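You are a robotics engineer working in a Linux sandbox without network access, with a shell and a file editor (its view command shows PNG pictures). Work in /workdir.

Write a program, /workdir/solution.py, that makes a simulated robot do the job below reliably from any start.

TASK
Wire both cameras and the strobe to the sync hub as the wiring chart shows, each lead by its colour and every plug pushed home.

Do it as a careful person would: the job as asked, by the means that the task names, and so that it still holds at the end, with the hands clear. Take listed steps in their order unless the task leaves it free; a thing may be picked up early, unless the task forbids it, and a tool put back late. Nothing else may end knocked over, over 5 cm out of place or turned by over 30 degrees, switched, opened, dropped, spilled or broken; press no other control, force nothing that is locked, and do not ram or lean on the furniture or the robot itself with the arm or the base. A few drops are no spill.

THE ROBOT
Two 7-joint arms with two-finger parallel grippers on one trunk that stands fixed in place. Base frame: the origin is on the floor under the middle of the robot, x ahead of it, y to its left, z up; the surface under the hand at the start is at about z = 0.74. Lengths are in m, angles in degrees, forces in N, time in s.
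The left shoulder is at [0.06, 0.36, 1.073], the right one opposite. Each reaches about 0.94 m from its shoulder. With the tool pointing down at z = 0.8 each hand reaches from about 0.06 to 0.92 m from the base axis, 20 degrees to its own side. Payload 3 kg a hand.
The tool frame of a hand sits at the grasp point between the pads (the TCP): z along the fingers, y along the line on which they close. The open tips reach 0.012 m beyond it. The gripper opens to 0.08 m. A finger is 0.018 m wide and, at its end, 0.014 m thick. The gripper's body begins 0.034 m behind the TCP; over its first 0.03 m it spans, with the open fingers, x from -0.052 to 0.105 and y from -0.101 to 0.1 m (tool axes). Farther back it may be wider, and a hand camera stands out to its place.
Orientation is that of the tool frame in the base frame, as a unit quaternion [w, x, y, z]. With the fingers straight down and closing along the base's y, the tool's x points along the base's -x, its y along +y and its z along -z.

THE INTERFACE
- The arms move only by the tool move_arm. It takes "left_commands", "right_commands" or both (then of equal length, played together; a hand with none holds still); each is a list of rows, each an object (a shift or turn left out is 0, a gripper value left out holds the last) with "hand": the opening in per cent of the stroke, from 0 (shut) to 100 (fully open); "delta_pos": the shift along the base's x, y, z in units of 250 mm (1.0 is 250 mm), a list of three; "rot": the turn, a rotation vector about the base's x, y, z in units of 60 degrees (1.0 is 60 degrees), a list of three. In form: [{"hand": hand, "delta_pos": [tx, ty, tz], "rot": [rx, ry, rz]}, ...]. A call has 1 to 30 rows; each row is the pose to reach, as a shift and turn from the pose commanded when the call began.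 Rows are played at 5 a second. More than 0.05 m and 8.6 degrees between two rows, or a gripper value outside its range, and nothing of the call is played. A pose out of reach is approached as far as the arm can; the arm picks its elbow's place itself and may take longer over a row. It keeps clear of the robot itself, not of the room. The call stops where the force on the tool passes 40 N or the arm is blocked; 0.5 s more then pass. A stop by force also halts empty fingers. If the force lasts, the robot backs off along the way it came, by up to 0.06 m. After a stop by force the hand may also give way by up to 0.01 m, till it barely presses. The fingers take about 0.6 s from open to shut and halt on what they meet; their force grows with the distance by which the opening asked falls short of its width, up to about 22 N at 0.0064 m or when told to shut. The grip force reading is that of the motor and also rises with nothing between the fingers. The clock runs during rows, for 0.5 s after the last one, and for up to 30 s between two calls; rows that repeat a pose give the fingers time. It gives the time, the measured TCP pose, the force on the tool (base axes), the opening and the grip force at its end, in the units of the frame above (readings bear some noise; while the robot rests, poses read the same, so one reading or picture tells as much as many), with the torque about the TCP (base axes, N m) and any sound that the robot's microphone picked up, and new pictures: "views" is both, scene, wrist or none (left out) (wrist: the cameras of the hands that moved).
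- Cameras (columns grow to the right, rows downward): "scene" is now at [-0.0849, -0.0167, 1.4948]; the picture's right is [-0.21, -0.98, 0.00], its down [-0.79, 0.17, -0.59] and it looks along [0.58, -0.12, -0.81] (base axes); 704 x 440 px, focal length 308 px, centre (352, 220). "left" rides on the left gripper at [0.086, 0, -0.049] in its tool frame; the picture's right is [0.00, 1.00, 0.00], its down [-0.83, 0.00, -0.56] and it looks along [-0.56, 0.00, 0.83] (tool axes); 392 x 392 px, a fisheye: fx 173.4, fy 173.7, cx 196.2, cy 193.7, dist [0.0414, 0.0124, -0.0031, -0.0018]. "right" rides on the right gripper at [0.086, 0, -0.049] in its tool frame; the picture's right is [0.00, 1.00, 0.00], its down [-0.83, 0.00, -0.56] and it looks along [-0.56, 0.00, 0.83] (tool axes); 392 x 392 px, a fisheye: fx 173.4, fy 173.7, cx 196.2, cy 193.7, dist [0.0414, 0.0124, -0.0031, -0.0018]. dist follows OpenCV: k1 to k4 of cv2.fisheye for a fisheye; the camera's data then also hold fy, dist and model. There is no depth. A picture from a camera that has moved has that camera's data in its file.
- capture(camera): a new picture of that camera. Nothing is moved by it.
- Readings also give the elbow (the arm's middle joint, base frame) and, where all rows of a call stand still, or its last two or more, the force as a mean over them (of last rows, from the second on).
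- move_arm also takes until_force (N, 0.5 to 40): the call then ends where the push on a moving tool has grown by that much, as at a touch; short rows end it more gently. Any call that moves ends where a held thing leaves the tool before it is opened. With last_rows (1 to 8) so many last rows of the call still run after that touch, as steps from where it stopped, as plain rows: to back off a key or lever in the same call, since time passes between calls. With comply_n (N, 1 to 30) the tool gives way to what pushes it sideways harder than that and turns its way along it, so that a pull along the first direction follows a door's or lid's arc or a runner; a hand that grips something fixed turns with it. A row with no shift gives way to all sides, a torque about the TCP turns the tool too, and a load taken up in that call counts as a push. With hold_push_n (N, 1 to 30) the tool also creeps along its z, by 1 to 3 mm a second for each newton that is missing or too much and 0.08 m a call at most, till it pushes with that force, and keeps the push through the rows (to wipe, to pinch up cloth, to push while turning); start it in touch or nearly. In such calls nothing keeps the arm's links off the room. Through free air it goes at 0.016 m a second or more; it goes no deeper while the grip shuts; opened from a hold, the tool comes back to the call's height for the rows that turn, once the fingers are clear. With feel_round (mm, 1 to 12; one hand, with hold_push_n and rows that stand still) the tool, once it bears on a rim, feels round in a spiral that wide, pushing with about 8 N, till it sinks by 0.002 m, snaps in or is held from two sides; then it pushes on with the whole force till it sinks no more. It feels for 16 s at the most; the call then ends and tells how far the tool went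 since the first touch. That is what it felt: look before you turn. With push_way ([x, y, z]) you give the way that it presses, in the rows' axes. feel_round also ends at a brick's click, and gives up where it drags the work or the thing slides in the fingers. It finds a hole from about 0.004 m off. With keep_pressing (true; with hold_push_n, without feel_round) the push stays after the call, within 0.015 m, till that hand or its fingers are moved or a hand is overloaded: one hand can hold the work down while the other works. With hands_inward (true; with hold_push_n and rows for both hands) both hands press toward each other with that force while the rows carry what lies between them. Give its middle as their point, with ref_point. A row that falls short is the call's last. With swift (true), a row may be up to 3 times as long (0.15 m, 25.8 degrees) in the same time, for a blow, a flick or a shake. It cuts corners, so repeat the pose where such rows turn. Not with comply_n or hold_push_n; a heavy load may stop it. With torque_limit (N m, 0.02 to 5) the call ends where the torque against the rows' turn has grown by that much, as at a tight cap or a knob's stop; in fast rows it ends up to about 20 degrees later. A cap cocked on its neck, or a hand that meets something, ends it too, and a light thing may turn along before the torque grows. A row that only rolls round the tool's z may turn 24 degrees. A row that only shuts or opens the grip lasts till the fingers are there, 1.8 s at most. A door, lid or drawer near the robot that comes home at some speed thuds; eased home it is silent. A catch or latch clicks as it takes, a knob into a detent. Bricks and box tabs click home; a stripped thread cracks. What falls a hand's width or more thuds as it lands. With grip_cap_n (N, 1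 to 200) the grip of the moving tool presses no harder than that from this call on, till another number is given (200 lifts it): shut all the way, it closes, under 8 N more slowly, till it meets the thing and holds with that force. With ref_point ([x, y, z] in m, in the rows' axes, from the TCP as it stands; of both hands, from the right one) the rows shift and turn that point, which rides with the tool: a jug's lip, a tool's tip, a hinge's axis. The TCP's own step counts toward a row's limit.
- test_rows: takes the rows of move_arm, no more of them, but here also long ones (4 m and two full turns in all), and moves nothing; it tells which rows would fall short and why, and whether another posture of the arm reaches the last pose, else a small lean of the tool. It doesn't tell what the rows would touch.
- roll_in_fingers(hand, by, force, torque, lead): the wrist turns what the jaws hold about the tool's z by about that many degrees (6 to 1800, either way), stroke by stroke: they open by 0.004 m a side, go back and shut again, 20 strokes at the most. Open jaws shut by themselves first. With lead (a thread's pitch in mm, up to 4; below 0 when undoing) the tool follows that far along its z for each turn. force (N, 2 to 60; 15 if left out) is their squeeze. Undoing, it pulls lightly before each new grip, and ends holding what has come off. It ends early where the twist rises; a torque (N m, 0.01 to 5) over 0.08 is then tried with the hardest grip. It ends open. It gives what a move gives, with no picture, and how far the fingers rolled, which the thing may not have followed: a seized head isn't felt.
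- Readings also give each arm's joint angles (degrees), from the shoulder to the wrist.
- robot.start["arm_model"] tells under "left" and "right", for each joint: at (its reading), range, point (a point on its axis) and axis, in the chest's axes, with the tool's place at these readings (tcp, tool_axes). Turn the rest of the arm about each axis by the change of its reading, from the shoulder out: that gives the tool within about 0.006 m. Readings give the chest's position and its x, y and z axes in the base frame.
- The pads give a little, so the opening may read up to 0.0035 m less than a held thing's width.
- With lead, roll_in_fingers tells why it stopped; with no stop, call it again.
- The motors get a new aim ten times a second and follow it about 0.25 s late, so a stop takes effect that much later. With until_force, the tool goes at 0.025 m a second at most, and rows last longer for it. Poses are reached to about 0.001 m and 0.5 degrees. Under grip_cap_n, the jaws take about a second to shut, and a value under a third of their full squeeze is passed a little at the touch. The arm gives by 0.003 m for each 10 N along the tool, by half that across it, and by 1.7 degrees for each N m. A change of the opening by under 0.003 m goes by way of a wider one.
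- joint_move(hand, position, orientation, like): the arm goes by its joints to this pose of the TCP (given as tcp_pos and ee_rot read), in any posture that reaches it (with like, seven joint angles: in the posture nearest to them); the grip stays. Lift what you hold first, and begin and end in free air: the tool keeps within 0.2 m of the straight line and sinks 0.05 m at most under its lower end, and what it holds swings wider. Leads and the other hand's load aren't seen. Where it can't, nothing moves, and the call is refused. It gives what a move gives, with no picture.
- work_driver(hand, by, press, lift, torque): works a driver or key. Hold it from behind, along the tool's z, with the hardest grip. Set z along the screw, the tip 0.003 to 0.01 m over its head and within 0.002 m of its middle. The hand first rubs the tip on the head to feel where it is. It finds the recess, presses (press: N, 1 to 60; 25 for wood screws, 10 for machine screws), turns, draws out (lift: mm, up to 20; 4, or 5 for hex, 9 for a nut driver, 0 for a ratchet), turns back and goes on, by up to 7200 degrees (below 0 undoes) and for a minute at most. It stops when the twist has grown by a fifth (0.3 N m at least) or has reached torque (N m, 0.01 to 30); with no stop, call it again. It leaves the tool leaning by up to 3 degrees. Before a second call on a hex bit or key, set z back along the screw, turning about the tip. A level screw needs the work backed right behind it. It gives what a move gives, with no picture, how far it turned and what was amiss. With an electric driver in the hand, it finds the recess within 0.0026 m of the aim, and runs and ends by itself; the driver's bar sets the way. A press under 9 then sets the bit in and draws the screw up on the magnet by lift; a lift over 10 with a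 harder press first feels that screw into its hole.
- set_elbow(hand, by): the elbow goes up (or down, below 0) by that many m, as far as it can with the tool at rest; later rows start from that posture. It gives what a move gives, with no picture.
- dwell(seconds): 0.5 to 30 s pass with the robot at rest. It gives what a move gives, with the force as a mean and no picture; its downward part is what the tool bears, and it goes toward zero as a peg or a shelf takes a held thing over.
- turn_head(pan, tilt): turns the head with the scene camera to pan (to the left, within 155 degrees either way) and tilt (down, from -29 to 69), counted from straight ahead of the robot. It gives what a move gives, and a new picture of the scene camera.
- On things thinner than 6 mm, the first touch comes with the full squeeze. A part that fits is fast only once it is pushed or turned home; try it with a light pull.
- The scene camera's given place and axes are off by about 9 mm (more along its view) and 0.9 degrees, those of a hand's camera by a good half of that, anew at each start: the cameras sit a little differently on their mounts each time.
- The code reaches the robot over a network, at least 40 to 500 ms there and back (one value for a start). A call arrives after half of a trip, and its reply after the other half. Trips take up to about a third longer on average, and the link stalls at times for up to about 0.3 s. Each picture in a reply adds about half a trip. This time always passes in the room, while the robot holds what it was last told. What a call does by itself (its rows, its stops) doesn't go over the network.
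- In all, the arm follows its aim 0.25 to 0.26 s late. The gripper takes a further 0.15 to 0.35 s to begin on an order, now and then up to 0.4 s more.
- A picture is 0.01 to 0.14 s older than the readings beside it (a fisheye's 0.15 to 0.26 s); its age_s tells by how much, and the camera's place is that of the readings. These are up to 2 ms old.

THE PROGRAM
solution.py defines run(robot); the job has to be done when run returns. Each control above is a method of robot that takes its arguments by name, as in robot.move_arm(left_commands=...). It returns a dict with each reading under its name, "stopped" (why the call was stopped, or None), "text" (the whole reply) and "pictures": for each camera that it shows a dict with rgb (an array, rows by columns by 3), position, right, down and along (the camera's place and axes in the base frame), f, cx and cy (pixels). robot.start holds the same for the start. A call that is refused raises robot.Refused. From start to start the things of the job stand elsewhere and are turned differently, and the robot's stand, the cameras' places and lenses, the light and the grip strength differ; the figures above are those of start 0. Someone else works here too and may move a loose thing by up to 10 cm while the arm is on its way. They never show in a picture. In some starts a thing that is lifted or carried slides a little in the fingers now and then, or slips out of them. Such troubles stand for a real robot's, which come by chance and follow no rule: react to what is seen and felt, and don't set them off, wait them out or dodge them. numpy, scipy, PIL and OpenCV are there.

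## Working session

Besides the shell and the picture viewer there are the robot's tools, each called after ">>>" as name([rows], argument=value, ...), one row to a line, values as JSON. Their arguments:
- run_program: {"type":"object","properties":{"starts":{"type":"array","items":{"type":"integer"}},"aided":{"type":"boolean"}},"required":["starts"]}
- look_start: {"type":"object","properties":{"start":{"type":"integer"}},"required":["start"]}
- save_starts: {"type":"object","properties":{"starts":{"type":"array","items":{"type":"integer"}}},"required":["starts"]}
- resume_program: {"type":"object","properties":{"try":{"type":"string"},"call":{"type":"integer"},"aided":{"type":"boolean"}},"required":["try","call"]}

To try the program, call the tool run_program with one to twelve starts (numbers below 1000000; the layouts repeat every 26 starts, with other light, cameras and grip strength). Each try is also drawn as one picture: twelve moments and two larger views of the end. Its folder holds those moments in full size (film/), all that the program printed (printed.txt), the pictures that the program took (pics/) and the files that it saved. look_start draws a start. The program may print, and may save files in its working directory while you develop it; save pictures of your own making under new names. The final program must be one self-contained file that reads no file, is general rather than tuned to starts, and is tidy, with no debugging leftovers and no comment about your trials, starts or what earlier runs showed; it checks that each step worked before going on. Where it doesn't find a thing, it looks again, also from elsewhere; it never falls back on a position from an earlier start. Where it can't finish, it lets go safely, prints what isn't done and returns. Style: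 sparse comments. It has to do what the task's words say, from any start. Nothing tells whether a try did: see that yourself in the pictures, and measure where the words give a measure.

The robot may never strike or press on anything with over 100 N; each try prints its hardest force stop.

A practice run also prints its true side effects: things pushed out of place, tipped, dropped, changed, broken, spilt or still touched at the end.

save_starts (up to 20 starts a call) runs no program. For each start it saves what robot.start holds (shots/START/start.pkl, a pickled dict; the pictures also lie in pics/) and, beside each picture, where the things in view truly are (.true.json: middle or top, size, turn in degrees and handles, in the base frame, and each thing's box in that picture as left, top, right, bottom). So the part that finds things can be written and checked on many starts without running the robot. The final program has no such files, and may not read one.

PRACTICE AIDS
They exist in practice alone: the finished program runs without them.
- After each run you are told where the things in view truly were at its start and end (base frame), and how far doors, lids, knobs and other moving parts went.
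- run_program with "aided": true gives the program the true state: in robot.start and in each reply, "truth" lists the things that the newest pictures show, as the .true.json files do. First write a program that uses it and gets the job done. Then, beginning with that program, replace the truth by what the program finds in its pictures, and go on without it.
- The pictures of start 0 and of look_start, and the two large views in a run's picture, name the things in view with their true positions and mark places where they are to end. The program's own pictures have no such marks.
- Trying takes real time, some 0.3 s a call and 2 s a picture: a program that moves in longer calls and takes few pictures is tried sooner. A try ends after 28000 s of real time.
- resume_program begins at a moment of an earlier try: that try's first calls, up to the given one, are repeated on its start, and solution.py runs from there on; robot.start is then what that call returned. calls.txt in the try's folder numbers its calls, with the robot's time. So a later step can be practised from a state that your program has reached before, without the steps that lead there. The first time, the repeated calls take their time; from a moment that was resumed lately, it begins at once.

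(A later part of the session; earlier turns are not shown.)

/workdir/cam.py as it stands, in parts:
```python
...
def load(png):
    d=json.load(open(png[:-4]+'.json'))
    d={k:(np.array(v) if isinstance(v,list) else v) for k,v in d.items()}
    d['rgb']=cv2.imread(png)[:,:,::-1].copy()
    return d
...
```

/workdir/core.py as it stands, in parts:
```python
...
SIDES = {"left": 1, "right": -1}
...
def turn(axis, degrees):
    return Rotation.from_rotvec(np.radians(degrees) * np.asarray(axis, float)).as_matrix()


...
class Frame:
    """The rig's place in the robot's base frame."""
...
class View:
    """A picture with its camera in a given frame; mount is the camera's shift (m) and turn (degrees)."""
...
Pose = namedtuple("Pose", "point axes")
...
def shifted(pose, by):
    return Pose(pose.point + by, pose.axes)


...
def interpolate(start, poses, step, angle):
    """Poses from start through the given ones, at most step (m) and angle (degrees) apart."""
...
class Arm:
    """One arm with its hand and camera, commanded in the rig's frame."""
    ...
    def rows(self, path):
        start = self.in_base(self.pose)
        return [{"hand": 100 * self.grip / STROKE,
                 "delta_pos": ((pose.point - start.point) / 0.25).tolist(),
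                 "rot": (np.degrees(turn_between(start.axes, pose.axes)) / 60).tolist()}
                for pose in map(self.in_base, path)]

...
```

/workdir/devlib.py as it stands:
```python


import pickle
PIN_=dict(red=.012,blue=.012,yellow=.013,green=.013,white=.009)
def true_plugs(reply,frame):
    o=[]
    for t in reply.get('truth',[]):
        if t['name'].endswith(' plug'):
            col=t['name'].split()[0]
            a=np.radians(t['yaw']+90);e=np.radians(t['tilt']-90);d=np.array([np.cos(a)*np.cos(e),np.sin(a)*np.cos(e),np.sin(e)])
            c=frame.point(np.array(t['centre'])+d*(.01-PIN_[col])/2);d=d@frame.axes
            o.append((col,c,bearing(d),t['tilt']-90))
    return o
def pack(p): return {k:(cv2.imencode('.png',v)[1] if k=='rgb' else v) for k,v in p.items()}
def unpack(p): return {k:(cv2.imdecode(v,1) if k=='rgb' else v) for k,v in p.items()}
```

```bash
cd /workdir && cat runs/011_start23/log.txt; tail -5 runs/011_start23/calls.txt | cut -c1-400; grep -v '^\S* t=\S*      <' runs/011_start21/log.txt | cut -c1-230 | head -150
```

```text
[33 t=60] STOCK home [] 4.5s
[33 t=60]      <white [-0.174 -0.272  0.006] h-90 p0 s0.97> err [-0.6 -0.6 -1.2] -0
[33 t=60]      <white [-0.172  0.102  0.006] h90 p0 s0.94> err [-0.8 -1.6 -1.2] -0
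[33 t=60]      <red [-0.242  0.234  0.006] h90 p0 s1.22> err [-1.5  0.1 -2.2] 5
[33 t=60]      <red [-0.27  -0.106  0.006] h-100 p0 s1.21> err [-0.3  4.1 -2.2] -5
[33 t=60]      <blue [-0.114 -0.384  0.006] h-90 p0 s1.17> err [-0.7 -3.2 -2.2] -3
[33 t=60]      <blue [-0.134  0.02   0.006] h90 p0 s1.13> err [-0.  -3.2 -2.2] -3
[33 t=60]      <yellow [-0.06  -0.168  0.006] h-80 p0 s1.17> err [-1.2  1.2 -1.2] 2
[33 t=60]      <yellow [-0.108  0.172  0.006] h100 p0 s1.11> err [-0.9 -0.7 -1.2] 2
[33 t=60]      <green [-0.262 -0.334  0.006] h-100 p0 s1.10> err [-0.9 -0.4 -1.2] -3
[33 t=60]      <green [-0.214  0.066  0.006] h80 p0 s0.99> err [-0.7 -2.5 -1.2] -3
[33 t=60] draw_out <yellow [-0.06  -0.168  0.006] h-80 p0 s1.17>
[37 t=77]    stopped move_arm stopped in row 5 (left hand): the force on the tool changed by as much as was asked; the commanded pose now lies on the row's line, as far along as th
[47 t=95] STOCK home [] 3.0s
[47 t=95]      <white [-0.174 -0.272  0.006] h-90 p0 s0.97> err [-0.6 -0.6 -1.2] -0
[47 t=95]      <white [-0.172  0.102  0.006] h90 p0 s0.93> err [-0.8 -1.6 -2.2] 1
[47 t=95]      <red [-0.242  0.234  0.006] h90 p0 s1.23> err [-1.5  0.1 -2.2] 5
[47 t=95]      <red [-0.27  -0.106  0.006] h-100 p0 s1.21> err [-0.3  4.1 -2.2] -5
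[47 t=95]      <blue [-0.114 -0.384  0.006] h-90 p0 s1.17> err [-0.7 -3.2 -2.2] -3
[47 t=95]      <blue [-0.16   0.018  0.006] h90 p0 s1.00> err [-0.1 -3.1 -2.2] -4
[47 t=95]      <yellow [-0.208 -0.178  0.006] h-90 p0 s1.17> err [ 0.7  0.5 -1.2] -2
[47 t=95]      <yellow [-0.094  0.138  0.006] h70 p0 s1.14> err [-1.2 -0.8 -1.2] 2
[47 t=95]      <green [-0.264 -0.336  0.006] h-100 p0 s1.07> err [-1.9 -0.4 -1.2] -4
[47 t=95]      <green [-0.214  0.066  0.006] h80 p0 s1.02> err [ 0.3 -0.5 -1.2] -1
[47 t=95] draw_out <yellow [-0.094  0.138  0.006] h70 p0 s1.14>
[51 t=112]    stopped move_arm stopped in row 5 (right hand): the force on the tool changed by as much as was asked; the commanded pose now lies on the row's line, as far along as t
[54 t=118]   trouble draw_out the right arm fell short
[59 t=129] END
55 120.5 s move_arm
56 122.4 s move_arm
57 124.2 s move_arm
58 125.5 s move_arm
59 128.9 s joint_move
[33 t=50] STOCK home [] 4.3s
[33 t=50] draw_out <yellow [-0.102  0.21   0.006] h100 p0 s1.13>
[46 t=80] STOCK home [] 3.2s
[46 t=80] draw_out <blue [-0.058 -0.31   0.006] h-80 p0 s1.18>
[50 t=94]    stopped move_arm stopped in row 3 (right hand): the force on the tool changed by as much as was asked; the commanded pose now lies on the row's line, as far along as t
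[50 t=94]   trouble draw_out something is in the way at the blue cable
[56 t=102] STOCK home [] 2.7s
[56 t=102] draw_out <yellow [-0.058 -0.12   0.006] h-70 p0 s1.14>
[69 t=131] STOCK home [] 2.9s
[69 t=131] draw_out <blue [-0.054 -0.31   0.006] h-50 p0 s1.14>
[82 t=166] STOCK home [] 3.0s
[82 t=166] plug_in <blue [-0.152 -0.326  0.006] h-40 p0 s1.15>
[88 t=182]   sight <blue [-0.1552 -0.3238  0.0069] h-43 p-0 s0.84> err(along,across,up) [-2.1  0.5  0.9] h -1.1 p -0.0
[88 t=182] grip_plug left <blue [-0.1552 -0.3238  0.0069] h-43 p-0 s0.84> G(f1 l6 [-0.004   0.      0.0079]) [. .]
[91 t=188]   gripped left 0.0152 G(f1 l6 [-0.0038 -0.      0.008 ])
[94 t=193] push_home left P([-0.0183 -0.293   0.048 ] yaw180)
[95 t=195]    stopped move_arm stopped in row 6 (left hand): the force on the tool changed by as much as was asked; the commanded pose now lies on the row's line, as far along as th
[96 t=199]    stopped move_arm stopped in row 4 (left hand): it sank and bears again, or is held from two sides; the commanded pose is now the measured one
[96 t=199]    text heard: snap
[96 t=199]   push True off [-1.6565 -1.3725  0.2426] open 0.0152 F [-0.8004 -0.3991  0.5   ]
[102 t=210] STOCK home [-0.293] 3.4s
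[102 t=210] plug_in <green [-0.202  0.234  0.006] h110 p0 s0.95>
[108 t=223]   sight <green [-0.2004  0.2317  0.0063] h105 p1 s0.90> err(along,across,up) [ 0.1 -0.9  1.2] h 0.1 p 0.7
[108 t=223] grip_plug left <green [-0.2004  0.2317  0.0063] h105 p1 s0.90> G(f1 l6 [-0.004  0.     0.009]) [. .]
[111 t=229]   gripped left 0.0105 G(f1 l6 [-0.0042 -0.      0.0092])
[114 t=236] push_home left P([-0.0187 -0.09    0.0492] yaw180)
[115 t=238]    stopped move_arm stopped in row 7 (left hand): the force on the tool changed by as much as was asked; the commanded pose now lies on the row's line, as far along as th
[116 t=245]    stopped move_arm stopped in row 4 (left hand): it sank and bears again, or is held from two sides; the commanded pose is now the measured one
[116 t=245]    text heard: snap
[116 t=245]   push True off [ 0.5926 -1.3744  0.2516] open 0.0108 F [-0.2997  0.3003  0.3   ]
[122 t=255] STOCK home [-0.293, -0.09] 3.3s
[122 t=255] plug_in <green [-0.204 -0.298  0.006] h-80 p0 s1.05>
[128 t=269]   sight <green [-0.2049 -0.2963  0.0065] h-81 p-1 s0.90> err(along,across,up) [-1.5 -0.3  1.4] h 0.3 p -0.5
[128 t=269] grip_plug right <green [-0.2049 -0.2963  0.0065] h-81 p-1 s0.90> G(f1 l6 [-0.004   0.      0.0088]) [. .]
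[131 t=275]   trouble grip_plug the fingers do not hold the green plug squarely (10.4 mm)
[131 t=275]   trouble plug_in the fingers do not hold the green plug squarely (10.4 mm)
[137 t=284] STOCK home [-0.293, -0.09] 3.2s
[137 t=284] plug_in <white [-0.176 -0.242  0.006] h-100 p0 s0.95>
[143 t=297]   sight <white [-0.1746 -0.2413  0.0093] h-95 p2 s0.79> err(along,across,up) [-1.4 -0.5  3.2] h -0.3 p 2.1
[143 t=297] grip_plug right <white [-0.1746 -0.2413  0.0093] h-95 p2 s0.79> G(f1 l6 [-0.004   0.      0.0086]) [. .]
[146 t=303]   gripped right 0.0115 G(f1 l6 [-0.0034  0.      0.0091])
[149 t=309] push_home right P([-0.0179 -0.195   0.0491] yaw180)
[150 t=310]    stopped move_arm stopped in row 4 (right hand): the force on the tool changed by as much as was asked; the commanded pose now lies on the row's line, as far along as t
[151 t=314]    stopped move_arm stopped in row 4 (right hand): it sank and bears again, or is held from two sides; the commanded pose is now the measured one
[151 t=314]    text heard: snap
[151 t=314]   push True off [-0.0671 -1.0745  2.9487] open 0.0111 F [-0.2011 -0.9998 -1.    ]
[161 t=330] STOCK home [-0.293, -0.09] 6.5s
[161 t=330] draw_out <white [-0.014 -0.192  0.007] h0 p0 s0.81>
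[165 t=346]    stopped move_arm stopped in row 6 (left hand): the force on the tool changed by as much as was asked; the commanded pose now lies on the row's line, as far along as th
[165 t=346]   trouble draw_out something is in the way at the white cable
[175 t=361] STOCK home [-0.293, -0.09] 6.6s
[175 t=361] draw_out <white [-0.016 -0.194  0.007] h0 p0 s0.88>
[179 t=377]    stopped move_arm stopped in row 5 (left hand): the force on the tool changed by as much as was asked; the commanded pose now lies on the row's line, as far along as th
[181 t=380]   trouble draw_out the fingers did not catch the white cable (0.0 mm)
[191 t=393] STOCK home [-0.293, -0.09] 6.3s
[191 t=393] draw_out <white [-0.016 -0.192  0.007] h0 p0 s0.90>
[204 t=424] STOCK home [-0.293, -0.09] 3.5s
[204 t=424] plug_in <white [-0.168 -0.24   0.006] h-40 p0 s1.05>
[210 t=441]   sight <white [-0.1716 -0.2373  0.012 ] h-38 p-20 s0.88> err(along,across,up) [-1.6  1.6  2.1] h -15.5 p -1.4
[210 t=441] grip_plug left <white [-0.1716 -0.2373  0.012 ] h-38 p-20 s0.88> G(f1 l6 [-0.004   0.      0.0094]) [. .]
[213 t=447]   gripped left 0.0117 G(f1 l6 [-0.0038  0.      0.0093])
[216 t=452] push_home left P([-0.0183 -0.195   0.0493] yaw180)
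[217 t=454]    stopped move_arm stopped in row 3 (left hand): the force on the tool changed by as much as was asked; the commanded pose now lies on the row's line, as far along as th
[218 t=462]    stopped move_arm stopped in row 4 (left hand): it sank and bears again, or is held from two sides; the commanded pose is now the measured one
[218 t=462]    text heard: snap
[218 t=462]   push True off [-1.9967 -1.0721 -0.3989] open 0.0117 F [-0.699   0.9008  0.8   ]
[228 t=479] STOCK home [-0.293, -0.09] 6.3s
[228 t=479] draw_out <white [-0.014 -0.194  0.007] h0 p0 s0.79>
[234 t=503]    stopped move_arm stopped in row 13 (left hand): the force on the tool passed its limit at 40 N (the readings are from after the stop); the commanded pose is now the me
[234 t=503]   trouble draw_out the left arm was stopped: stopped in row 13 (left hand): the force on the tool passed its limit at 40 N (the readings are from after the stop); the commanded pose is now the measured one
[240 t=514] STOCK home [-0.293, -0.09] 3.0s
[240 t=514] plug_in <yellow [-0.13   0.172  0.006] h70 p0 s1.18>
[246 t=528]   sight <yellow [-0.1304  0.1709  0.0062] h73 p0 s0.97> err(along,across,up) [-0.5  0.1  1.2] h -0.4 p 0.1
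[246 t=528] grip_plug left <yellow [-0.1304  0.1709  0.0062] h73 p0 s0.97> G(f1 l6 [-0.004   0.      0.0089]) [. .]
[249 t=535]   gripped left 0.011 G(f1 l6 [-0.0031 -0.      0.0088])
[252 t=541] push_home left P([-0.0176  0.193   0.0488] yaw180)
[253 t=543]    stopped move_arm stopped in row 6 (left hand): the force on the tool changed by as much as was asked; the commanded pose now lies on the row's line, as far along as th
[254 t=550]    stopped move_arm stopped in row 4 (left hand): it sank and bears again, or is held from two sides; the commanded pose is now the measured one
[254 t=550]    text heard: snap
[254 t=550]   push True off [ 1.2399 -1.5761  0.4265] open 0.011 F [-1.7004 -0.3982  0.1   ]
[260 t=563] STOCK home [-0.293, -0.09, 0.193] 3.5s
[260 t=563] move_closer <green [-0.208 -0.288  0.006] h-80 p0 s1.06>
[266 t=577]   sight <green [-0.2088 -0.2871  0.0067] h-79 p1 s0.90> err(along,across,up) [-1.6  0.   1.7] h -0.0 p 0.5
[266 t=577] grip_plug right <green [-0.2088 -0.2871  0.0067] h-79 p1 s0.90> G(f1 l6 [-0.004   0.      0.0089]) [. .]
[269 t=583]   gripped right 0.0105 G(f1 l6 [-0.0038  0.      0.009 ])
[271 t=586] lay_down right G(f1 l6 [-0.0038  0.      0.009 ]) <green [-0.15  -0.337  0.007] h-45 p0 s1.06>
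[273 t=590]    stopped move_arm stopped in row 5 (right hand): the force on the tool changed by as much as was asked; the commanded pose now lies on the row's line, as far along as t
[279 t=599] STOCK home [-0.293, -0.09, 0.193] 3.3s
[279 t=599] plug_in <green [-0.148 -0.338  0.006] h-50 p0 s1.04>
[285 t=615]   sight <green [-0.1504 -0.3366  0.0071] h-50 p1 s0.90> err(along,across,up) [-2.7  0.7  2. ] h -0.3 p 0.8
[285 t=615] grip_plug left <green [-0.1504 -0.3366  0.0071] h-50 p1 s0.90> G(f1 l6 [-0.004  0.     0.009]) [. .]
[288 t=622]   gripped left 0.0105 G(f1 l6 [-0.0038 -0.      0.009 ])
[291 t=628] push_home left P([-0.0183 -0.337   0.049 ] yaw180)
[292 t=630]    stopped move_arm stopped in row 7 (left hand): the force on the tool changed by as much as was asked; the commanded pose now lies on the row's line, as far along as th
[293 t=635]    stopped move_arm stopped in row 4 (left hand): it sank and bears again, or is held from two sides; the commanded pose is now the measured one
[293 t=635]    text heard: snap
[293 t=635]   push True off [-1.2525 -1.8729  1.6011] open 0.0105 F [-2.7986  1.303   1.2   ]
[299 t=646] STOCK home [-0.337, -0.293, -0.09, 0.193] 3.3s
[299 t=646] plug_in <yellow [-0.15  -0.07   0.006] h-80 p0 s1.11>
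[305 t=659]   sight <yellow [-0.1505 -0.0699  0.007 ] h-82 p-0 s0.99> err(along,across,up) [-1.9  0.4  0.9] h -6.6 p 2.8
[305 t=659] grip_plug left <yellow [-0.1505 -0.0699  0.007 ] h-82 p-0 s0.99> G(f0 l6 [-0.004   0.      0.0089]) [. .]
[308 t=666]   gripped left 0.0106 G(f0 l6 [-0.0042  0.      0.0092])
[311 t=671] push_home left P([-0.0187  0.045   0.0492] yaw-0)
[312 t=673]    stopped move_arm stopped in row 4 (left hand): the force on the tool changed by as much as was asked; the commanded pose now lies on the row's line, as far along as th
[313 t=676]    stopped move_arm stopped in row 4 (left hand): it sank and bears again, or is held from two sides; the commanded pose is now the measured one
[314 t=683]    stopped move_arm stopped in row 4 (left hand): it sank and bears again, or is held from two sides; the commanded pose is now the measured one
[314 t=683]    text heard: snap
[314 t=683]   push True off [-0.4957 -1.4732  1.0566] open 0.0106 F [-1.5986  1.3017  0.    ]
[320 t=691] STOCK home [-0.337, -0.293, -0.09, 0.045, 0.193] 3.2s
[320 t=691] plug_in <blue [-0.146  0.02   0.006] h80 p0 s1.16>
[326 t=704]   sight <blue [-0.1474  0.0217  0.0074] h82 p2 s0.83> err(along,across,up) [-0.1  0.3  1.3] h 0.6 p 1.7
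[326 t=704] grip_plug left <blue [-0.1474  0.0217  0.0074] h82 p2 s0.83> G(f1 l6 [-0.004   0.      0.0081]) [. .]
[328 t=709]    stopped move_arm stopped in row 5 (left hand): the force on the tool changed by as much as was asked; the commanded pose now lies on the row's line, as far along as th
[328 t=709]   trouble grip_plug something is in the way at the blue plug
[328 t=709]   trouble plug_in something is in the way at the blue plug
[334 t=718] STOCK home [-0.337, -0.293, -0.09, 0.045, 0.193] 3.3s
[334 t=718] move_closer <blue [-0.148  0.02   0.006] h80 p0 s1.14>
[340 t=731]   sight <blue [-0.1471  0.0216  0.0069] h81 p0 s0.83> err(along,across,up) [-0.2  0.   0.9] h -0.6 p 0.1
[340 t=731] grip_plug left <blue [-0.1471  0.0216  0.0069] h81 p0 s0.83> G(f1 l6 [-0.004   0.      0.0079]) [. .]
[342 t=736]    stopped move_arm stopped in row 5 (left hand): the force on the tool changed by as much as was asked; the commanded pose now lies on the row's line, as far along as th
[342 t=736]   trouble grip_plug something is in the way at the blue plug
[342 t=736]   trouble move_closer something is in the way at the blue plug
[348 t=744] STOCK home [-0.337, -0.293, -0.09, 0.045, 0.193] 3.0s
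[348 t=744] plug_in <red [-0.238 -0.182  0.006] h-90 p0 s1.26>
[354 t=757]   sight <red [-0.238  -0.1828  0.0069] h-89 p-0 s0.93> err(along,across,up) [-2.4  0.2  0.9] h -0.1 p -0.1
[354 t=757] grip_plug left <red [-0.238  -0.1828  0.0069] h-89 p-0 s0.93> G(f0 l6 [-0.004   0.      0.0079]) [. .]
[357 t=763]   gripped left 0.0154 G(f0 l6 [-0.0042  0.      0.0087])
[360 t=770] push_home left P([-0.0187  0.09    0.0487] yaw-0)
[361 t=772]    stopped move_arm stopped in row 4 (left hand): the force on the tool changed by as much as was asked; the commanded pose now lies on the row's line, as far along as th
[362 t=780]    stopped move_arm stopped in row 4 (left hand): it sank and bears again, or is held from two sides; the commanded pose is now the measured one
[363 t=788]    stopped move_arm stopped in row 4 (left hand): it sank and bears again, or is held from two sides; the commanded pose is now the measured one
[363 t=788]    text heard: snap
[363 t=788]   push True off [-6.8656 -0.2661  1.454 ] open 0.0153 F [-2.      0.0022 -0.8   ]
[369 t=796] STOCK home [-0.337, -0.293, -0.09, 0.045, 0.09, 0.193] 3.1s
[369 t=796] plug_in <red [-0.232  0.238  0.006] h80 p0 s1.26>
[375 t=809]   sight <red [-0.2328  0.2374  0.007 ] h80 p-0 s0.90> err(along,across,up) [0.6 0.1 1. ] h -0.5 p -0.1
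[375 t=809] grip_plug left <red [-0.2328  0.2374  0.007 ] h80 p-0 s0.90> G(f0 l6 [-0.004   0.      0.0079]) [. .]
[378 t=816]   gripped left 0.0151 G(f0 l6 [-0.004   0.      0.0074])
[381 t=821] push_home left P([-0.0185  0.237   0.0474] yaw-0)
[382 t=823]    stopped move_arm stopped in row 4 (left hand): the force on the tool changed by as much as was asked; the commanded pose now lies on the row's line, as far along as th
[383 t=827]    stopped move_arm stopped in row 4 (left hand): it sank and bears again, or is held from two sides; the commanded pose is now the measured one
[383 t=827]    text heard: snap
[383 t=827]   push True off [ 1.4297 -0.8753 -0.1593] open 0.0151 F [-0.5008 -0.6995 -0.4   ]
[389 t=836] STOCK home [-0.337, -0.293, -0.09, 0.045, 0.09, 0.193, 0.237] 3.1s
[389 t=836] plug_in <white [-0.184  0.004  0.006] h60 p0 s1.04>
[395 t=850]   sight <white [-0.1842  0.006   0.0072] h61 p2 s0.79> err(along,across,up) [0.4 0.8 1.1] h -0.6 p 2.1
[395 t=850] grip_plug left <white [-0.1842  0.006   0.0072] h61 p2 s0.79> G(f1 l6 [-0.004   0.      0.0086]) [. .]
[398 t=856]   gripped left 0.0115 G(f1 l6 [-0.0045 -0.      0.0075])
[401 t=862] push_home left P([-0.019   0.      0.0475] yaw180)
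[402 t=864]    stopped move_arm stopped in row 6 (left hand): the force on the tool changed by as much as was asked; the commanded pose now lies on the row's line, as far along as th
```

View /workdir/runs/011_start21/film.png

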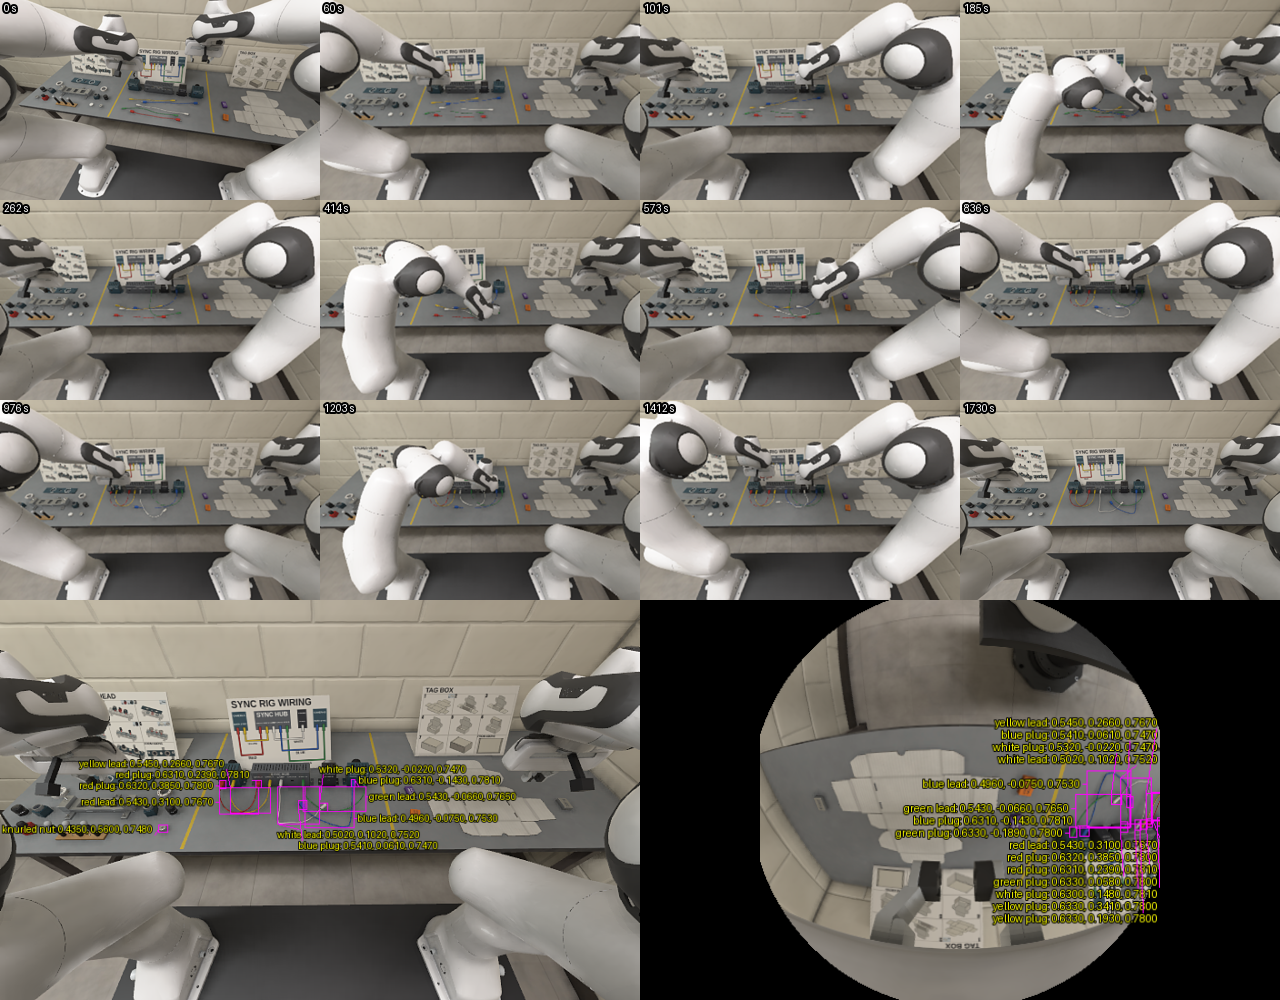

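```bash
cd /workdir && grep -v '^\S* t=\S*      <' runs/011_start21/log.txt | grep -v "stopped\|heard" | cut -c1-200 | sed -n '112,215p'; ls runs/011_start21/pics | head -20; ls runs/011_start21/pics | wc -l; sed -n 45,56p runs/011_start23/calls.txt; cat mont.py
```

```text
[401 t=862] push_home left P([-0.019   0.      0.0475] yaw180)
[403 t=868]   push True off [ 3.1147 -1.0767  0.9276] open 0.0114 F [ 0.9998 -0.2011 -1.7   ]
[409 t=880] STOCK home [-0.337, -0.293, -0.09, 0.0, 0.045, 0.09, 0.193, 0.237] 2.9s
[409 t=880] plug_in <white [-0.124 -0.152  0.006] h10 p0 s0.76>
[415 t=894]   trouble plug_in the white plug is not clearly seen
[421 t=905] STOCK home [-0.337, -0.293, -0.09, 0.0, 0.045, 0.09, 0.193, 0.237] 3.0s
[421 t=905] move_closer <white [-0.124 -0.152  0.006] h10 p0 s0.78>
[427 t=920]   sight <white [-0.1272 -0.155   0.0084] h7 p-0 s0.66> err(along,across,up) [-1.5  1.4  1.4] h -1.3 p 4.7
[427 t=920] grip_plug left <white [-0.1272 -0.155   0.0084] h7 p-0 s0.66> G(f1 l6 [-0.004   0.      0.0083]) [. .]
[430 t=926]   gripped left 0.0119 G(f1 l6 [-0.0026 -0.      0.0145])
[432 t=930] lay_down left G(f1 l6 [-0.0026 -0.      0.0145]) <white [-0.18  -0.195  0.007] h-45 p0 s0.78>
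[440 t=945] STOCK home [-0.337, -0.293, -0.09, 0.0, 0.045, 0.09, 0.193, 0.237] 3.2s
[440 t=945] plug_in <white [-0.178 -0.192  0.006] h-40 p0 s1.02>
[446 t=960]   sight <white [-0.1788 -0.1921  0.0087] h-44 p-6 s0.85> err(along,across,up) [-1.8  0.4  1.7] h -3.5 p 0.1
[446 t=960] grip_plug left <white [-0.1788 -0.1921  0.0087] h-44 p-6 s0.85> G(f1 l6 [-0.004   0.      0.0075]) [. .]
[449 t=967]   trouble grip_plug the fingers do not hold the white plug squarely (11.3 mm)
[449 t=967]   trouble plug_in the fingers do not hold the white plug squarely (11.3 mm)
[455 t=979] STOCK home [-0.337, -0.293, -0.09, 0.0, 0.045, 0.09, 0.193, 0.237] 3.2s
[455 t=979] move_closer <white [-0.178 -0.192  0.006] h-40 p0 s1.04>
[461 t=995]   sight <white [-0.1792 -0.1926  0.0085] h-43 p-4 s0.86> err(along,across,up) [-1.6  1.2  1.5] h -2.8 p 1.6
[461 t=995] grip_plug left <white [-0.1792 -0.1926  0.0085] h-43 p-4 s0.86> G(f1 l6 [-0.004   0.      0.0077]) [. .]
[464 t=1002]   gripped left 0.0119 G(f1 l6 [-0.0051 -0.      0.0082])
[466 t=1005] lay_down left G(f1 l6 [-0.0051 -0.      0.0082]) <white [-0.18  -0.195  0.007] h-45 p0 s1.04>
[474 t=1020] STOCK home [-0.337, -0.293, -0.09, 0.0, 0.045, 0.09, 0.193, 0.237] 3.2s
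[474 t=1020] move_closer <white [-0.178 -0.194  0.006] h-40 p0 s1.02>
[480 t=1038]   sight <white [-0.1796 -0.1939  0.0082] h-45 p-6 s0.86> err(along,across,up) [-1.7  0.6  1.2] h -3.7 p -0.1
[480 t=1038] grip_plug left <white [-0.1796 -0.1939  0.0082] h-45 p-6 s0.86> G(f1 l6 [-0.004   0.      0.0075]) [. .]
[483 t=1044]   gripped left 0.0116 G(f1 l6 [-0.0044  0.      0.0071])
[485 t=1047] lay_down left G(f1 l6 [-0.0044  0.      0.0071]) <white [-0.18  -0.195  0.007] h-45 p0 s1.02>
[493 t=1062] STOCK home [-0.337, -0.293, -0.09, 0.0, 0.045, 0.09, 0.193, 0.237] 3.0s
[493 t=1062] move_closer <white [-0.178 -0.194  0.006] h-40 p0 s0.99>
[499 t=1078]   sight <white [-0.1796 -0.1947  0.0091] h-45 p-5 s0.86> err(along,across,up) [-1.9  0.8  2.1] h -3.9 p 1.5
[499 t=1078] grip_plug left <white [-0.1796 -0.1947  0.0091] h-45 p-5 s0.86> G(f1 l6 [-0.004   0.      0.0077]) [. .]
[502 t=1084]   gripped left 0.0118 G(f1 l6 [-0.0043 -0.      0.0067])
[504 t=1088] lay_down left G(f1 l6 [-0.0043 -0.      0.0067]) <white [-0.18  -0.195  0.007] h-45 p0 s0.99>
[512 t=1102] STOCK home [-0.337, -0.293, -0.09, 0.0, 0.045, 0.09, 0.193, 0.237] 2.9s
[512 t=1102] move_closer <white [-0.178 -0.194  0.006] h-40 p0 s1.01>
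[518 t=1118]   sight <white [-0.179  -0.1943  0.0089] h-44 p-2 s0.87> err(along,across,up) [-1.7  1.5  1.9] h -3.2 p 4.5
[518 t=1118] grip_plug left <white [-0.179  -0.1943  0.0089] h-44 p-2 s0.87> G(f1 l6 [-0.004   0.      0.0082]) [. .]
[521 t=1124]   gripped left 0.0116 G(f1 l6 [-0.0036  0.      0.0075])
[523 t=1127] lay_down left G(f1 l6 [-0.0036  0.      0.0075]) <white [-0.18  -0.195  0.007] h-45 p0 s1.01>
[531 t=1142] STOCK home [-0.337, -0.293, -0.09, 0.0, 0.045, 0.09, 0.193, 0.237] 2.9s
[531 t=1142] move_closer <white [-0.176 -0.196  0.006] h-40 p0 s0.99>
[537 t=1158]   sight <white [-0.1789 -0.1954  0.0091] h-45 p-3 s0.86> err(along,across,up) [-2.3  0.8  2. ] h -3.7 p 3.2
[537 t=1158] grip_plug left <white [-0.1789 -0.1954  0.0091] h-45 p-3 s0.86> G(f1 l6 [-0.004  0.     0.008]) [. .]
[540 t=1165]   trouble grip_plug the fingers do not hold the white plug squarely (11.2 mm)
[540 t=1165]   trouble move_closer the fingers do not hold the white plug squarely (11.2 mm)
[546 t=1176] STOCK home [-0.337, -0.293, -0.09, 0.0, 0.045, 0.09, 0.193, 0.237] 3.0s
[546 t=1176] plug_in <white [-0.176 -0.196  0.006] h-40 p0 s1.02>
[552 t=1193]   sight <white [-0.1783 -0.1947  0.0104] h-45 p-2 s0.85> err(along,across,up) [-1.6  1.   3.4] h -3.5 p 4.0
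[552 t=1193] grip_plug left <white [-0.1783 -0.1947  0.0104] h-45 p-2 s0.85> G(f1 l6 [-0.004   0.      0.0081]) [. .]
[555 t=1200]   gripped left 0.0116 G(f1 l6 [-0.0038  0.      0.007 ])
[558 t=1204] push_home left P([-0.0183 -0.195   0.047 ] yaw180)
[560 t=1211]   push True off [-1.2654 -1.3728  4.928 ] open 0.0116 F [-1.1004 -0.3988  0.4   ]
[570 t=1228] STOCK home [-0.337, -0.293, -0.09, 0.0, 0.045, 0.09, 0.193, 0.237] 5.8s
[570 t=1228] draw_out <white [-0.016 -0.018  0.007] h0 p0 s0.99>
[583 t=1256] STOCK home [-0.337, -0.293, -0.09, 0.045, 0.09, 0.193, 0.237] 2.8s
[583 t=1256] plug_in <white [-0.082 -0.122  0.006] h30 p0 s0.90>
[589 t=1267]   sight <white [-0.0872 -0.1267  0.0104] h27 p-10 s0.80> err(along,across,up) [-0.3  0.6  1.5] h -9.2 p 2.5
[589 t=1267] grip_plug right <white [-0.0872 -0.1267  0.0104] h27 p-10 s0.80> G(f0 l6 [-0.004   0.      0.0082]) [. .]
[592 t=1274]   gripped right 0.0114 G(f0 l6 [-0.0039 -0.      0.0104])
[595 t=1278] push_home right P([-0.0184 -0.195   0.0504] yaw-0)
[597 t=1283]   push True off [-0.0435 -1.1741  1.84  ] open 0.0115 F [-0.4004 -0.3996  0.7   ]
[607 t=1296] STOCK home [-0.337, -0.293, -0.09, 0.045, 0.09, 0.193, 0.237] 6.8s
[607 t=1296] draw_out <white [-0.012 -0.194  0.007] h0 p0 s0.80>
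[612 t=1315]   trouble draw_out the fingers did not catch the white cable (0.0 mm)
[622 t=1329] STOCK home [-0.337, -0.293, -0.09, 0.045, 0.09, 0.193, 0.237] 6.1s
[622 t=1329] draw_out <white [-0.016 -0.194  0.007] h10 p0 s0.87>
[627 t=1348]   trouble draw_out the fingers did not catch the white cable (0.0 mm)
[637 t=1363] STOCK home [-0.337, -0.293, -0.09, 0.045, 0.09, 0.193, 0.237] 6.0s
[637 t=1363] plug_in <blue [-0.194  0.014  0.006] h100 p0 s1.12>
[643 t=1376]   sight <blue [-0.1936  0.0154  0.0071] h102 p0 s0.81> err(along,across,up) [-0.4  0.1  1. ] h -0.6 p 0.5
[643 t=1376] grip_plug left <blue [-0.1936  0.0154  0.0071] h102 p0 s0.81> G(f1 l6 [-0.004   0.      0.0079]) [. .]
[646 t=1382]   gripped left 0.0152 G(f1 l6 [-0.0048  0.      0.0069])
[649 t=1390] push_home left P([-0.0193 -0.045   0.0469] yaw180)
[651 t=1395]   push True off [ 0.6711 -1.1738  0.3328] open 0.0152 F [-0.1999  0.1002 -1.4   ]
[661 t=1414] STOCK home [-0.337, -0.293, -0.09, -0.045, 0.045, 0.09, 0.193, 0.237] 6.8s
[661 t=1414] draw_out <white [-0.096  0.01   0.006] h90 p0 s1.04>
[678 t=1451] STOCK home [-0.337, -0.293, -0.09, -0.045, 0.045, 0.09, 0.193, 0.237] 6.0s
[678 t=1451] plug_in <white [-0.144  0.008  0.006] h110 p0 s0.94>
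[684 t=1464]   sight <white [-0.146   0.012   0.0074] h113 p2 s0.78> err(along,across,up) [ 0.7 -0.4  1.4] h -0.1 p 2.0
[684 t=1464] grip_plug left <white [-0.146   0.012   0.0074] h113 p2 s0.78> G(f1 l6 [-0.004   0.      0.0086]) [. .]
[687 t=1470]   gripped left 0.0116 G(f1 l6 [-0.0022 -0.      0.0082])
[690 t=1477] push_home left P([-0.0167  0.      0.0482] yaw180)
[692 t=1482]   push True off [ 0.295  -1.3762  1.3406] open 0.0116 F [-0.4017 -1.5996  1.3   ]
[702 t=1500] STOCK home [-0.337, -0.293, -0.09, -0.045, 0.0, 0.045, 0.09, 0.193, 0.237] 5.8s
[702 t=1500] draw_out <white [-0.016 -0.02   0.007] h0 p0 s1.03>
[716 t=1533] STOCK home [-0.337, -0.293, -0.09, -0.045, 0.045, 0.09, 0.193, 0.237] 2.9s
[716 t=1533] plug_in <white [-0.076 -0.026  0.006] h10 p0 s1.19>
[722 t=1546]   sight <white [-0.0805 -0.0241  0.0066] h11 p0 s0.83> err(along,across,up) [-0.9  1.3  0.6] h -0.4 p 0.1
[722 t=1546] grip_plug left <white [-0.0805 -0.0241  0.0066] h11 p0 s0.83> G(f0 l6 [-0.004   0.      0.0084]) [. .]
[725 t=1553]   trouble grip_plug the fingers do not hold the white plug squarely (11.2 mm)
[725 t=1553]   trouble plug_in the fingers do not hold the white plug squarely (11.2 mm)
[731 t=1561] STOCK home [-0.337, -0.293, -0.09, -0.045, 0.045, 0.09, 0.193, 0.237] 3.1s
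[731 t=1561] move_closer <white [-0.078 -0.024  0.006] h10 p0 s1.18>
[737 t=1574]   sight <white [-0.0806 -0.0218  0.0072] h9 p-1 s0.81> err(along,across,up) [-0.9  1.6  1.1] h 0.3 p 0.0
[737 t=1574] grip_plug left <white [-0.0806 -0.0218  0.0072] h9 p-1 s0.81> G(f0 l6 [-0.004   0.      0.0082]) [. .]
[740 t=1581]   gripped left 0.0116 G(f0 l6 [-0.0032 -0.      0.0082])
[742 t=1584] lay_down left G(f0 l6 [-0.0032 -0.      0.0082]) <white [-0.15   0.     0.007] h45 p0 s1.18>
[750 t=1596] STOCK home [-0.337, -0.293, -0.09, -0.045, 0.045, 0.09, 0.193, 0.237] 2.8s
[750 t=1596] plug_in <white [-0.092 -0.128  0.006] h10 p0 s0.98>
[756 t=1611]   trouble plug_in the white plug is not where it seemed to be
[762 t=1621] STOCK home [-0.337, -0.293, -0.09, -0.045, 0.045, 0.09, 0.193, 0.237] 3.0s
[762 t=1621] move_closer <white [-0.092 -0.128  0.006] h10 p0 s0.99>
000_left.json
000_left.png
000_right.json
000_right.png
000_scene.json
000_scene.png
003_scene.json
003_scene.png
006_left.json
006_left.png
009_left.json
009_left.png
011_left.json
011_left.png
013_left.json
013_left.png
016_left.json
016_left.png
022_right.json
022_right.png
380
45 95.1 s joint_move
46 95.5 s capture
47 96.2 s capture
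48 105.3 s joint_move
49 107.6 s joint_move
50 109.7 s move_arm
51 112.0 s move_arm
52 113.1 s move_arm
53 115.2 s move_arm
54 117.8 s move_arm
55 120.5 s move_arm
56 122.4 s move_arm
import sys,cv2,numpy as np
# mont.py out cols scale files...   hand pictures are turned upright
out,cols,s=sys.argv[1],int(sys.argv[2]),float(sys.argv[3])
ims=[]
for f in sys.argv[4:]:
    im=cv2.imread(f)
    if im.shape[:2]==(392,392): im=im[::-1,::-1]
    im=cv2.resize(im,None,fx=s,fy=s,interpolation=cv2.INTER_CUBIC if s>1 else cv2.INTER_AREA)
    cv2.putText(im,f.split('/')[-1][:-4],(3,14),0,.5,(0,255,255),1)
    ims.append(im)
H=max(i.shape[0] for i in ims);W=max(i.shape[1] for i in ims)
ims=[cv2.copyMakeBorder(i,0,H-i.shape[0],0,W-i.shape[1],0) for i in ims]
while len(ims)%cols: ims.append(ims[0]*0)
cv2.imwrite(out,np.vstack([np.hstack(ims[i:i+cols]) for i in range(0,len(ims),cols)]))
```

```bash
cd /workdir && R=runs/011_start21/pics; ls $R | grep -E "^(15[5-9]|16[01]|32[0-8]|56[5-9]|570|40[7-9]|41[0-5])_.*png" | tr '\n' ' '; python mont.py v/a.png 3 1.3 $R/157_right.png $R/324_left.png $R/326_left.png $R/565_left.png $R/566_right.png $R/415_left.png
```

```text
155_right.png 320_right.png 325_left.png 327_left.png 415_left.png 565_right.png 569_left.png [ WARN:0@0.024] global loadsave.cpp:275 findDecoder imread_('runs/011_start21/pics/157_right.png'): can't open/read file: check file path/integrity
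Traceback (most recent call last):
  File "/workdir/mont.py", line 7, in <module>
    if im.shape[:2]==(392,392): im=im[::-1,::-1]
       ^^^^^^^^
AttributeError: 'NoneType' object has no attribute 'shape'
```

```bash
cd /workdir && R=runs/011_start21/pics; ls $R | grep png | tr '\n' ' ' | cut -c1-1500; sed -n 150,162p runs/011_start21/calls.txt
```

```text
000_left.png 000_right.png 000_scene.png 003_scene.png 006_left.png 009_left.png 011_left.png 013_left.png 016_left.png 022_right.png 024_right.png 027_right.png 029_right.png 031_right.png 038_left.png 039_right.png 055_left.png 056_right.png 068_left.png 069_right.png 084_left.png 085_right.png 100_left.png 101_right.png 106_left.png 108_left.png 124_left.png 125_right.png 130_left.png 132_left.png 147_left.png 148_right.png 153_right.png 155_right.png 164_left.png 165_right.png 170_right.png 172_right.png 186_left.png 187_right.png 191_left.png 192_right.png 202_left.png 203_right.png 206_left.png 207_right.png 219_left.png 220_right.png 224_left.png 225_right.png 238_left.png 239_right.png 244_left.png 246_left.png 260_left.png 261_right.png 264_left.png 265_right.png 277_left.png 278_right.png 283_left.png 285_left.png 299_left.png 300_right.png 305_right.png 307_right.png 319_left.png 320_right.png 325_left.png 327_left.png 341_left.png 342_right.png 346_left.png 348_left.png 363_left.png 364_right.png 368_left.png 370_left.png 378_left.png 379_right.png 383_left.png 385_left.png 392_left.png 393_right.png 398_left.png 400_left.png 415_left.png 416_right.png 420_left.png 422_left.png 436_left.png 437_right.png 441_left.png 443_left.png 456_left.png 458_right.png 462_right.png 464_right.png 469_left.png 470_right.png 474_left.png 476_left.png 489_left.png 490_right.png 494_left.png 496_left.png 505_left.png 506_right.png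 510_left.png 512_left.png 524_left.png 525_right.p
150 310.2 s move_arm
151 314.2 s move_arm
152 315.6 s move_arm
153 317.4 s move_arm
154 322.1 s joint_move
155 324.2 s joint_move
156 324.4 s capture
157 324.6 s capture
158 328.8 s joint_move
159 330.2 s joint_move
160 330.3 s capture
161 330.5 s capture
162 339.7 s joint_move
```

```bash
cd /workdir && R=runs/011_start21/pics; python mont.py v/a.png 3 1.3 $R/187_right.png $R/383_left.png $R/385_left.png $R/469_left.png $R/470_right.png $R/474_left.png
```

```text
(no output)
```

View /workdir/v/a.png

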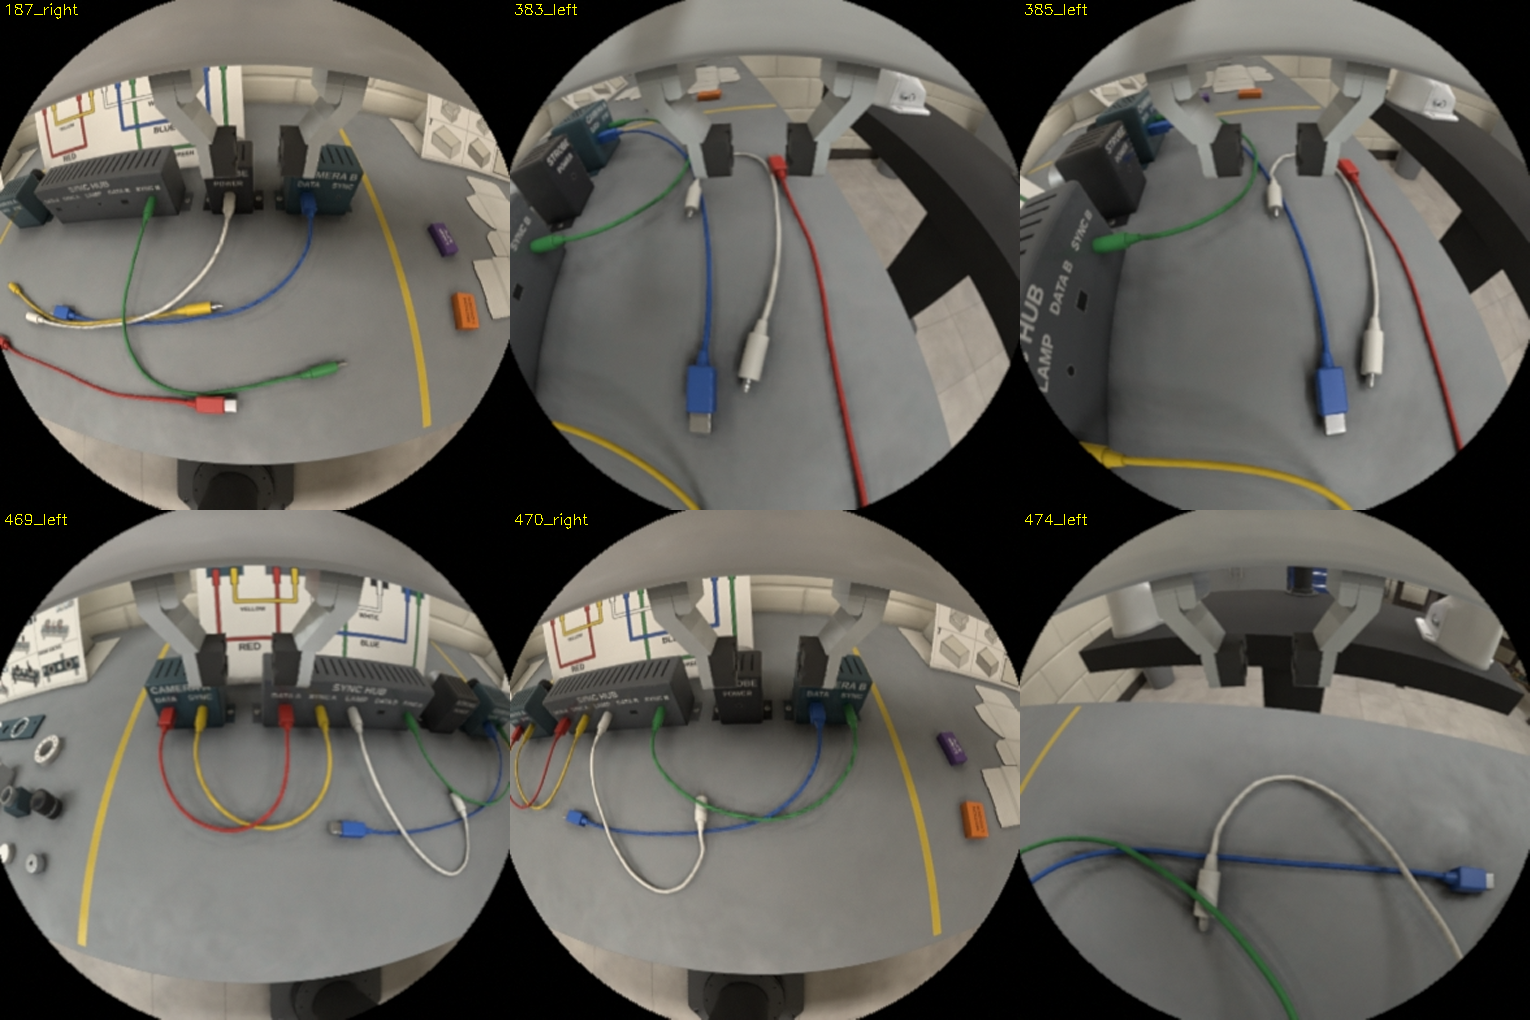

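```bash
cd /workdir && cat > exp4.py <<'E'


def run(robot):
    np.set_printoptions(precision=3,suppress=True,linewidth=150)
    print(robot.start['text'][:1500])
    a=Arm(robot,'right') if 'arm_model' in robot.start else None
    print(list(robot.start))
    if a:
        p=a.pose
        path=interpolate(p,[shifted(p,0.03*Z),shifted(p,0.03*Z-.1*X),Pose(p.point+.03*Z-.1*X,turn(Z,-60)@p.axes)],.04,20)
        r=robot.test_rows(right_commands=a.rows(path));print({k:v for k,v in r.items() if k!='pictures'})
        path=interpolate(p,[shifted(p,0.03*Z),shifted(p,0.03*Z+.6*Y)],.1,20)
        r=robot.test_rows(right_commands=a.rows(path));print({k:v for k,v in r.items() if k!='pictures'})
E
cat src/*.py devlib.py exp4.py > solution.py
cat > ld.py <<'E'
from core import *
import json,glob
def cal(run):
    v,m,t=pickle.load(open(f'runs/{run}/cal.pkl','rb'));return Frame(*v),dict(zip(SIDES,m)),t
def pic(run,name):
    j=json.load(open(f'runs/{run}/pics/{name}.json'));j['rgb']=cv2.imread(f'runs/{run}/pics/{name}.png')[...,::-1].copy();return j
def view(run,name):
    f,m,t=cal(run);return View(pic(run,name),f,m[name.split('_')[1]])
E
cat runs/011_start21/pics/187_right.json
```

```text
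{"position": [0.438, -0.081, 0.9863], "right": [-0.0043, 1.0, 0.004], "down": [0.8635, 0.0016, 0.5044], "along": [0.5044, 0.0056, -0.8635], "f": 173.4, "cx": 196.2, "cy": 193.7, "fy": 173.7, "dist": [0.0414, 0.0124, -0.0031, -0.0018], "model": "fisheye", "age_s": 0.184}
```

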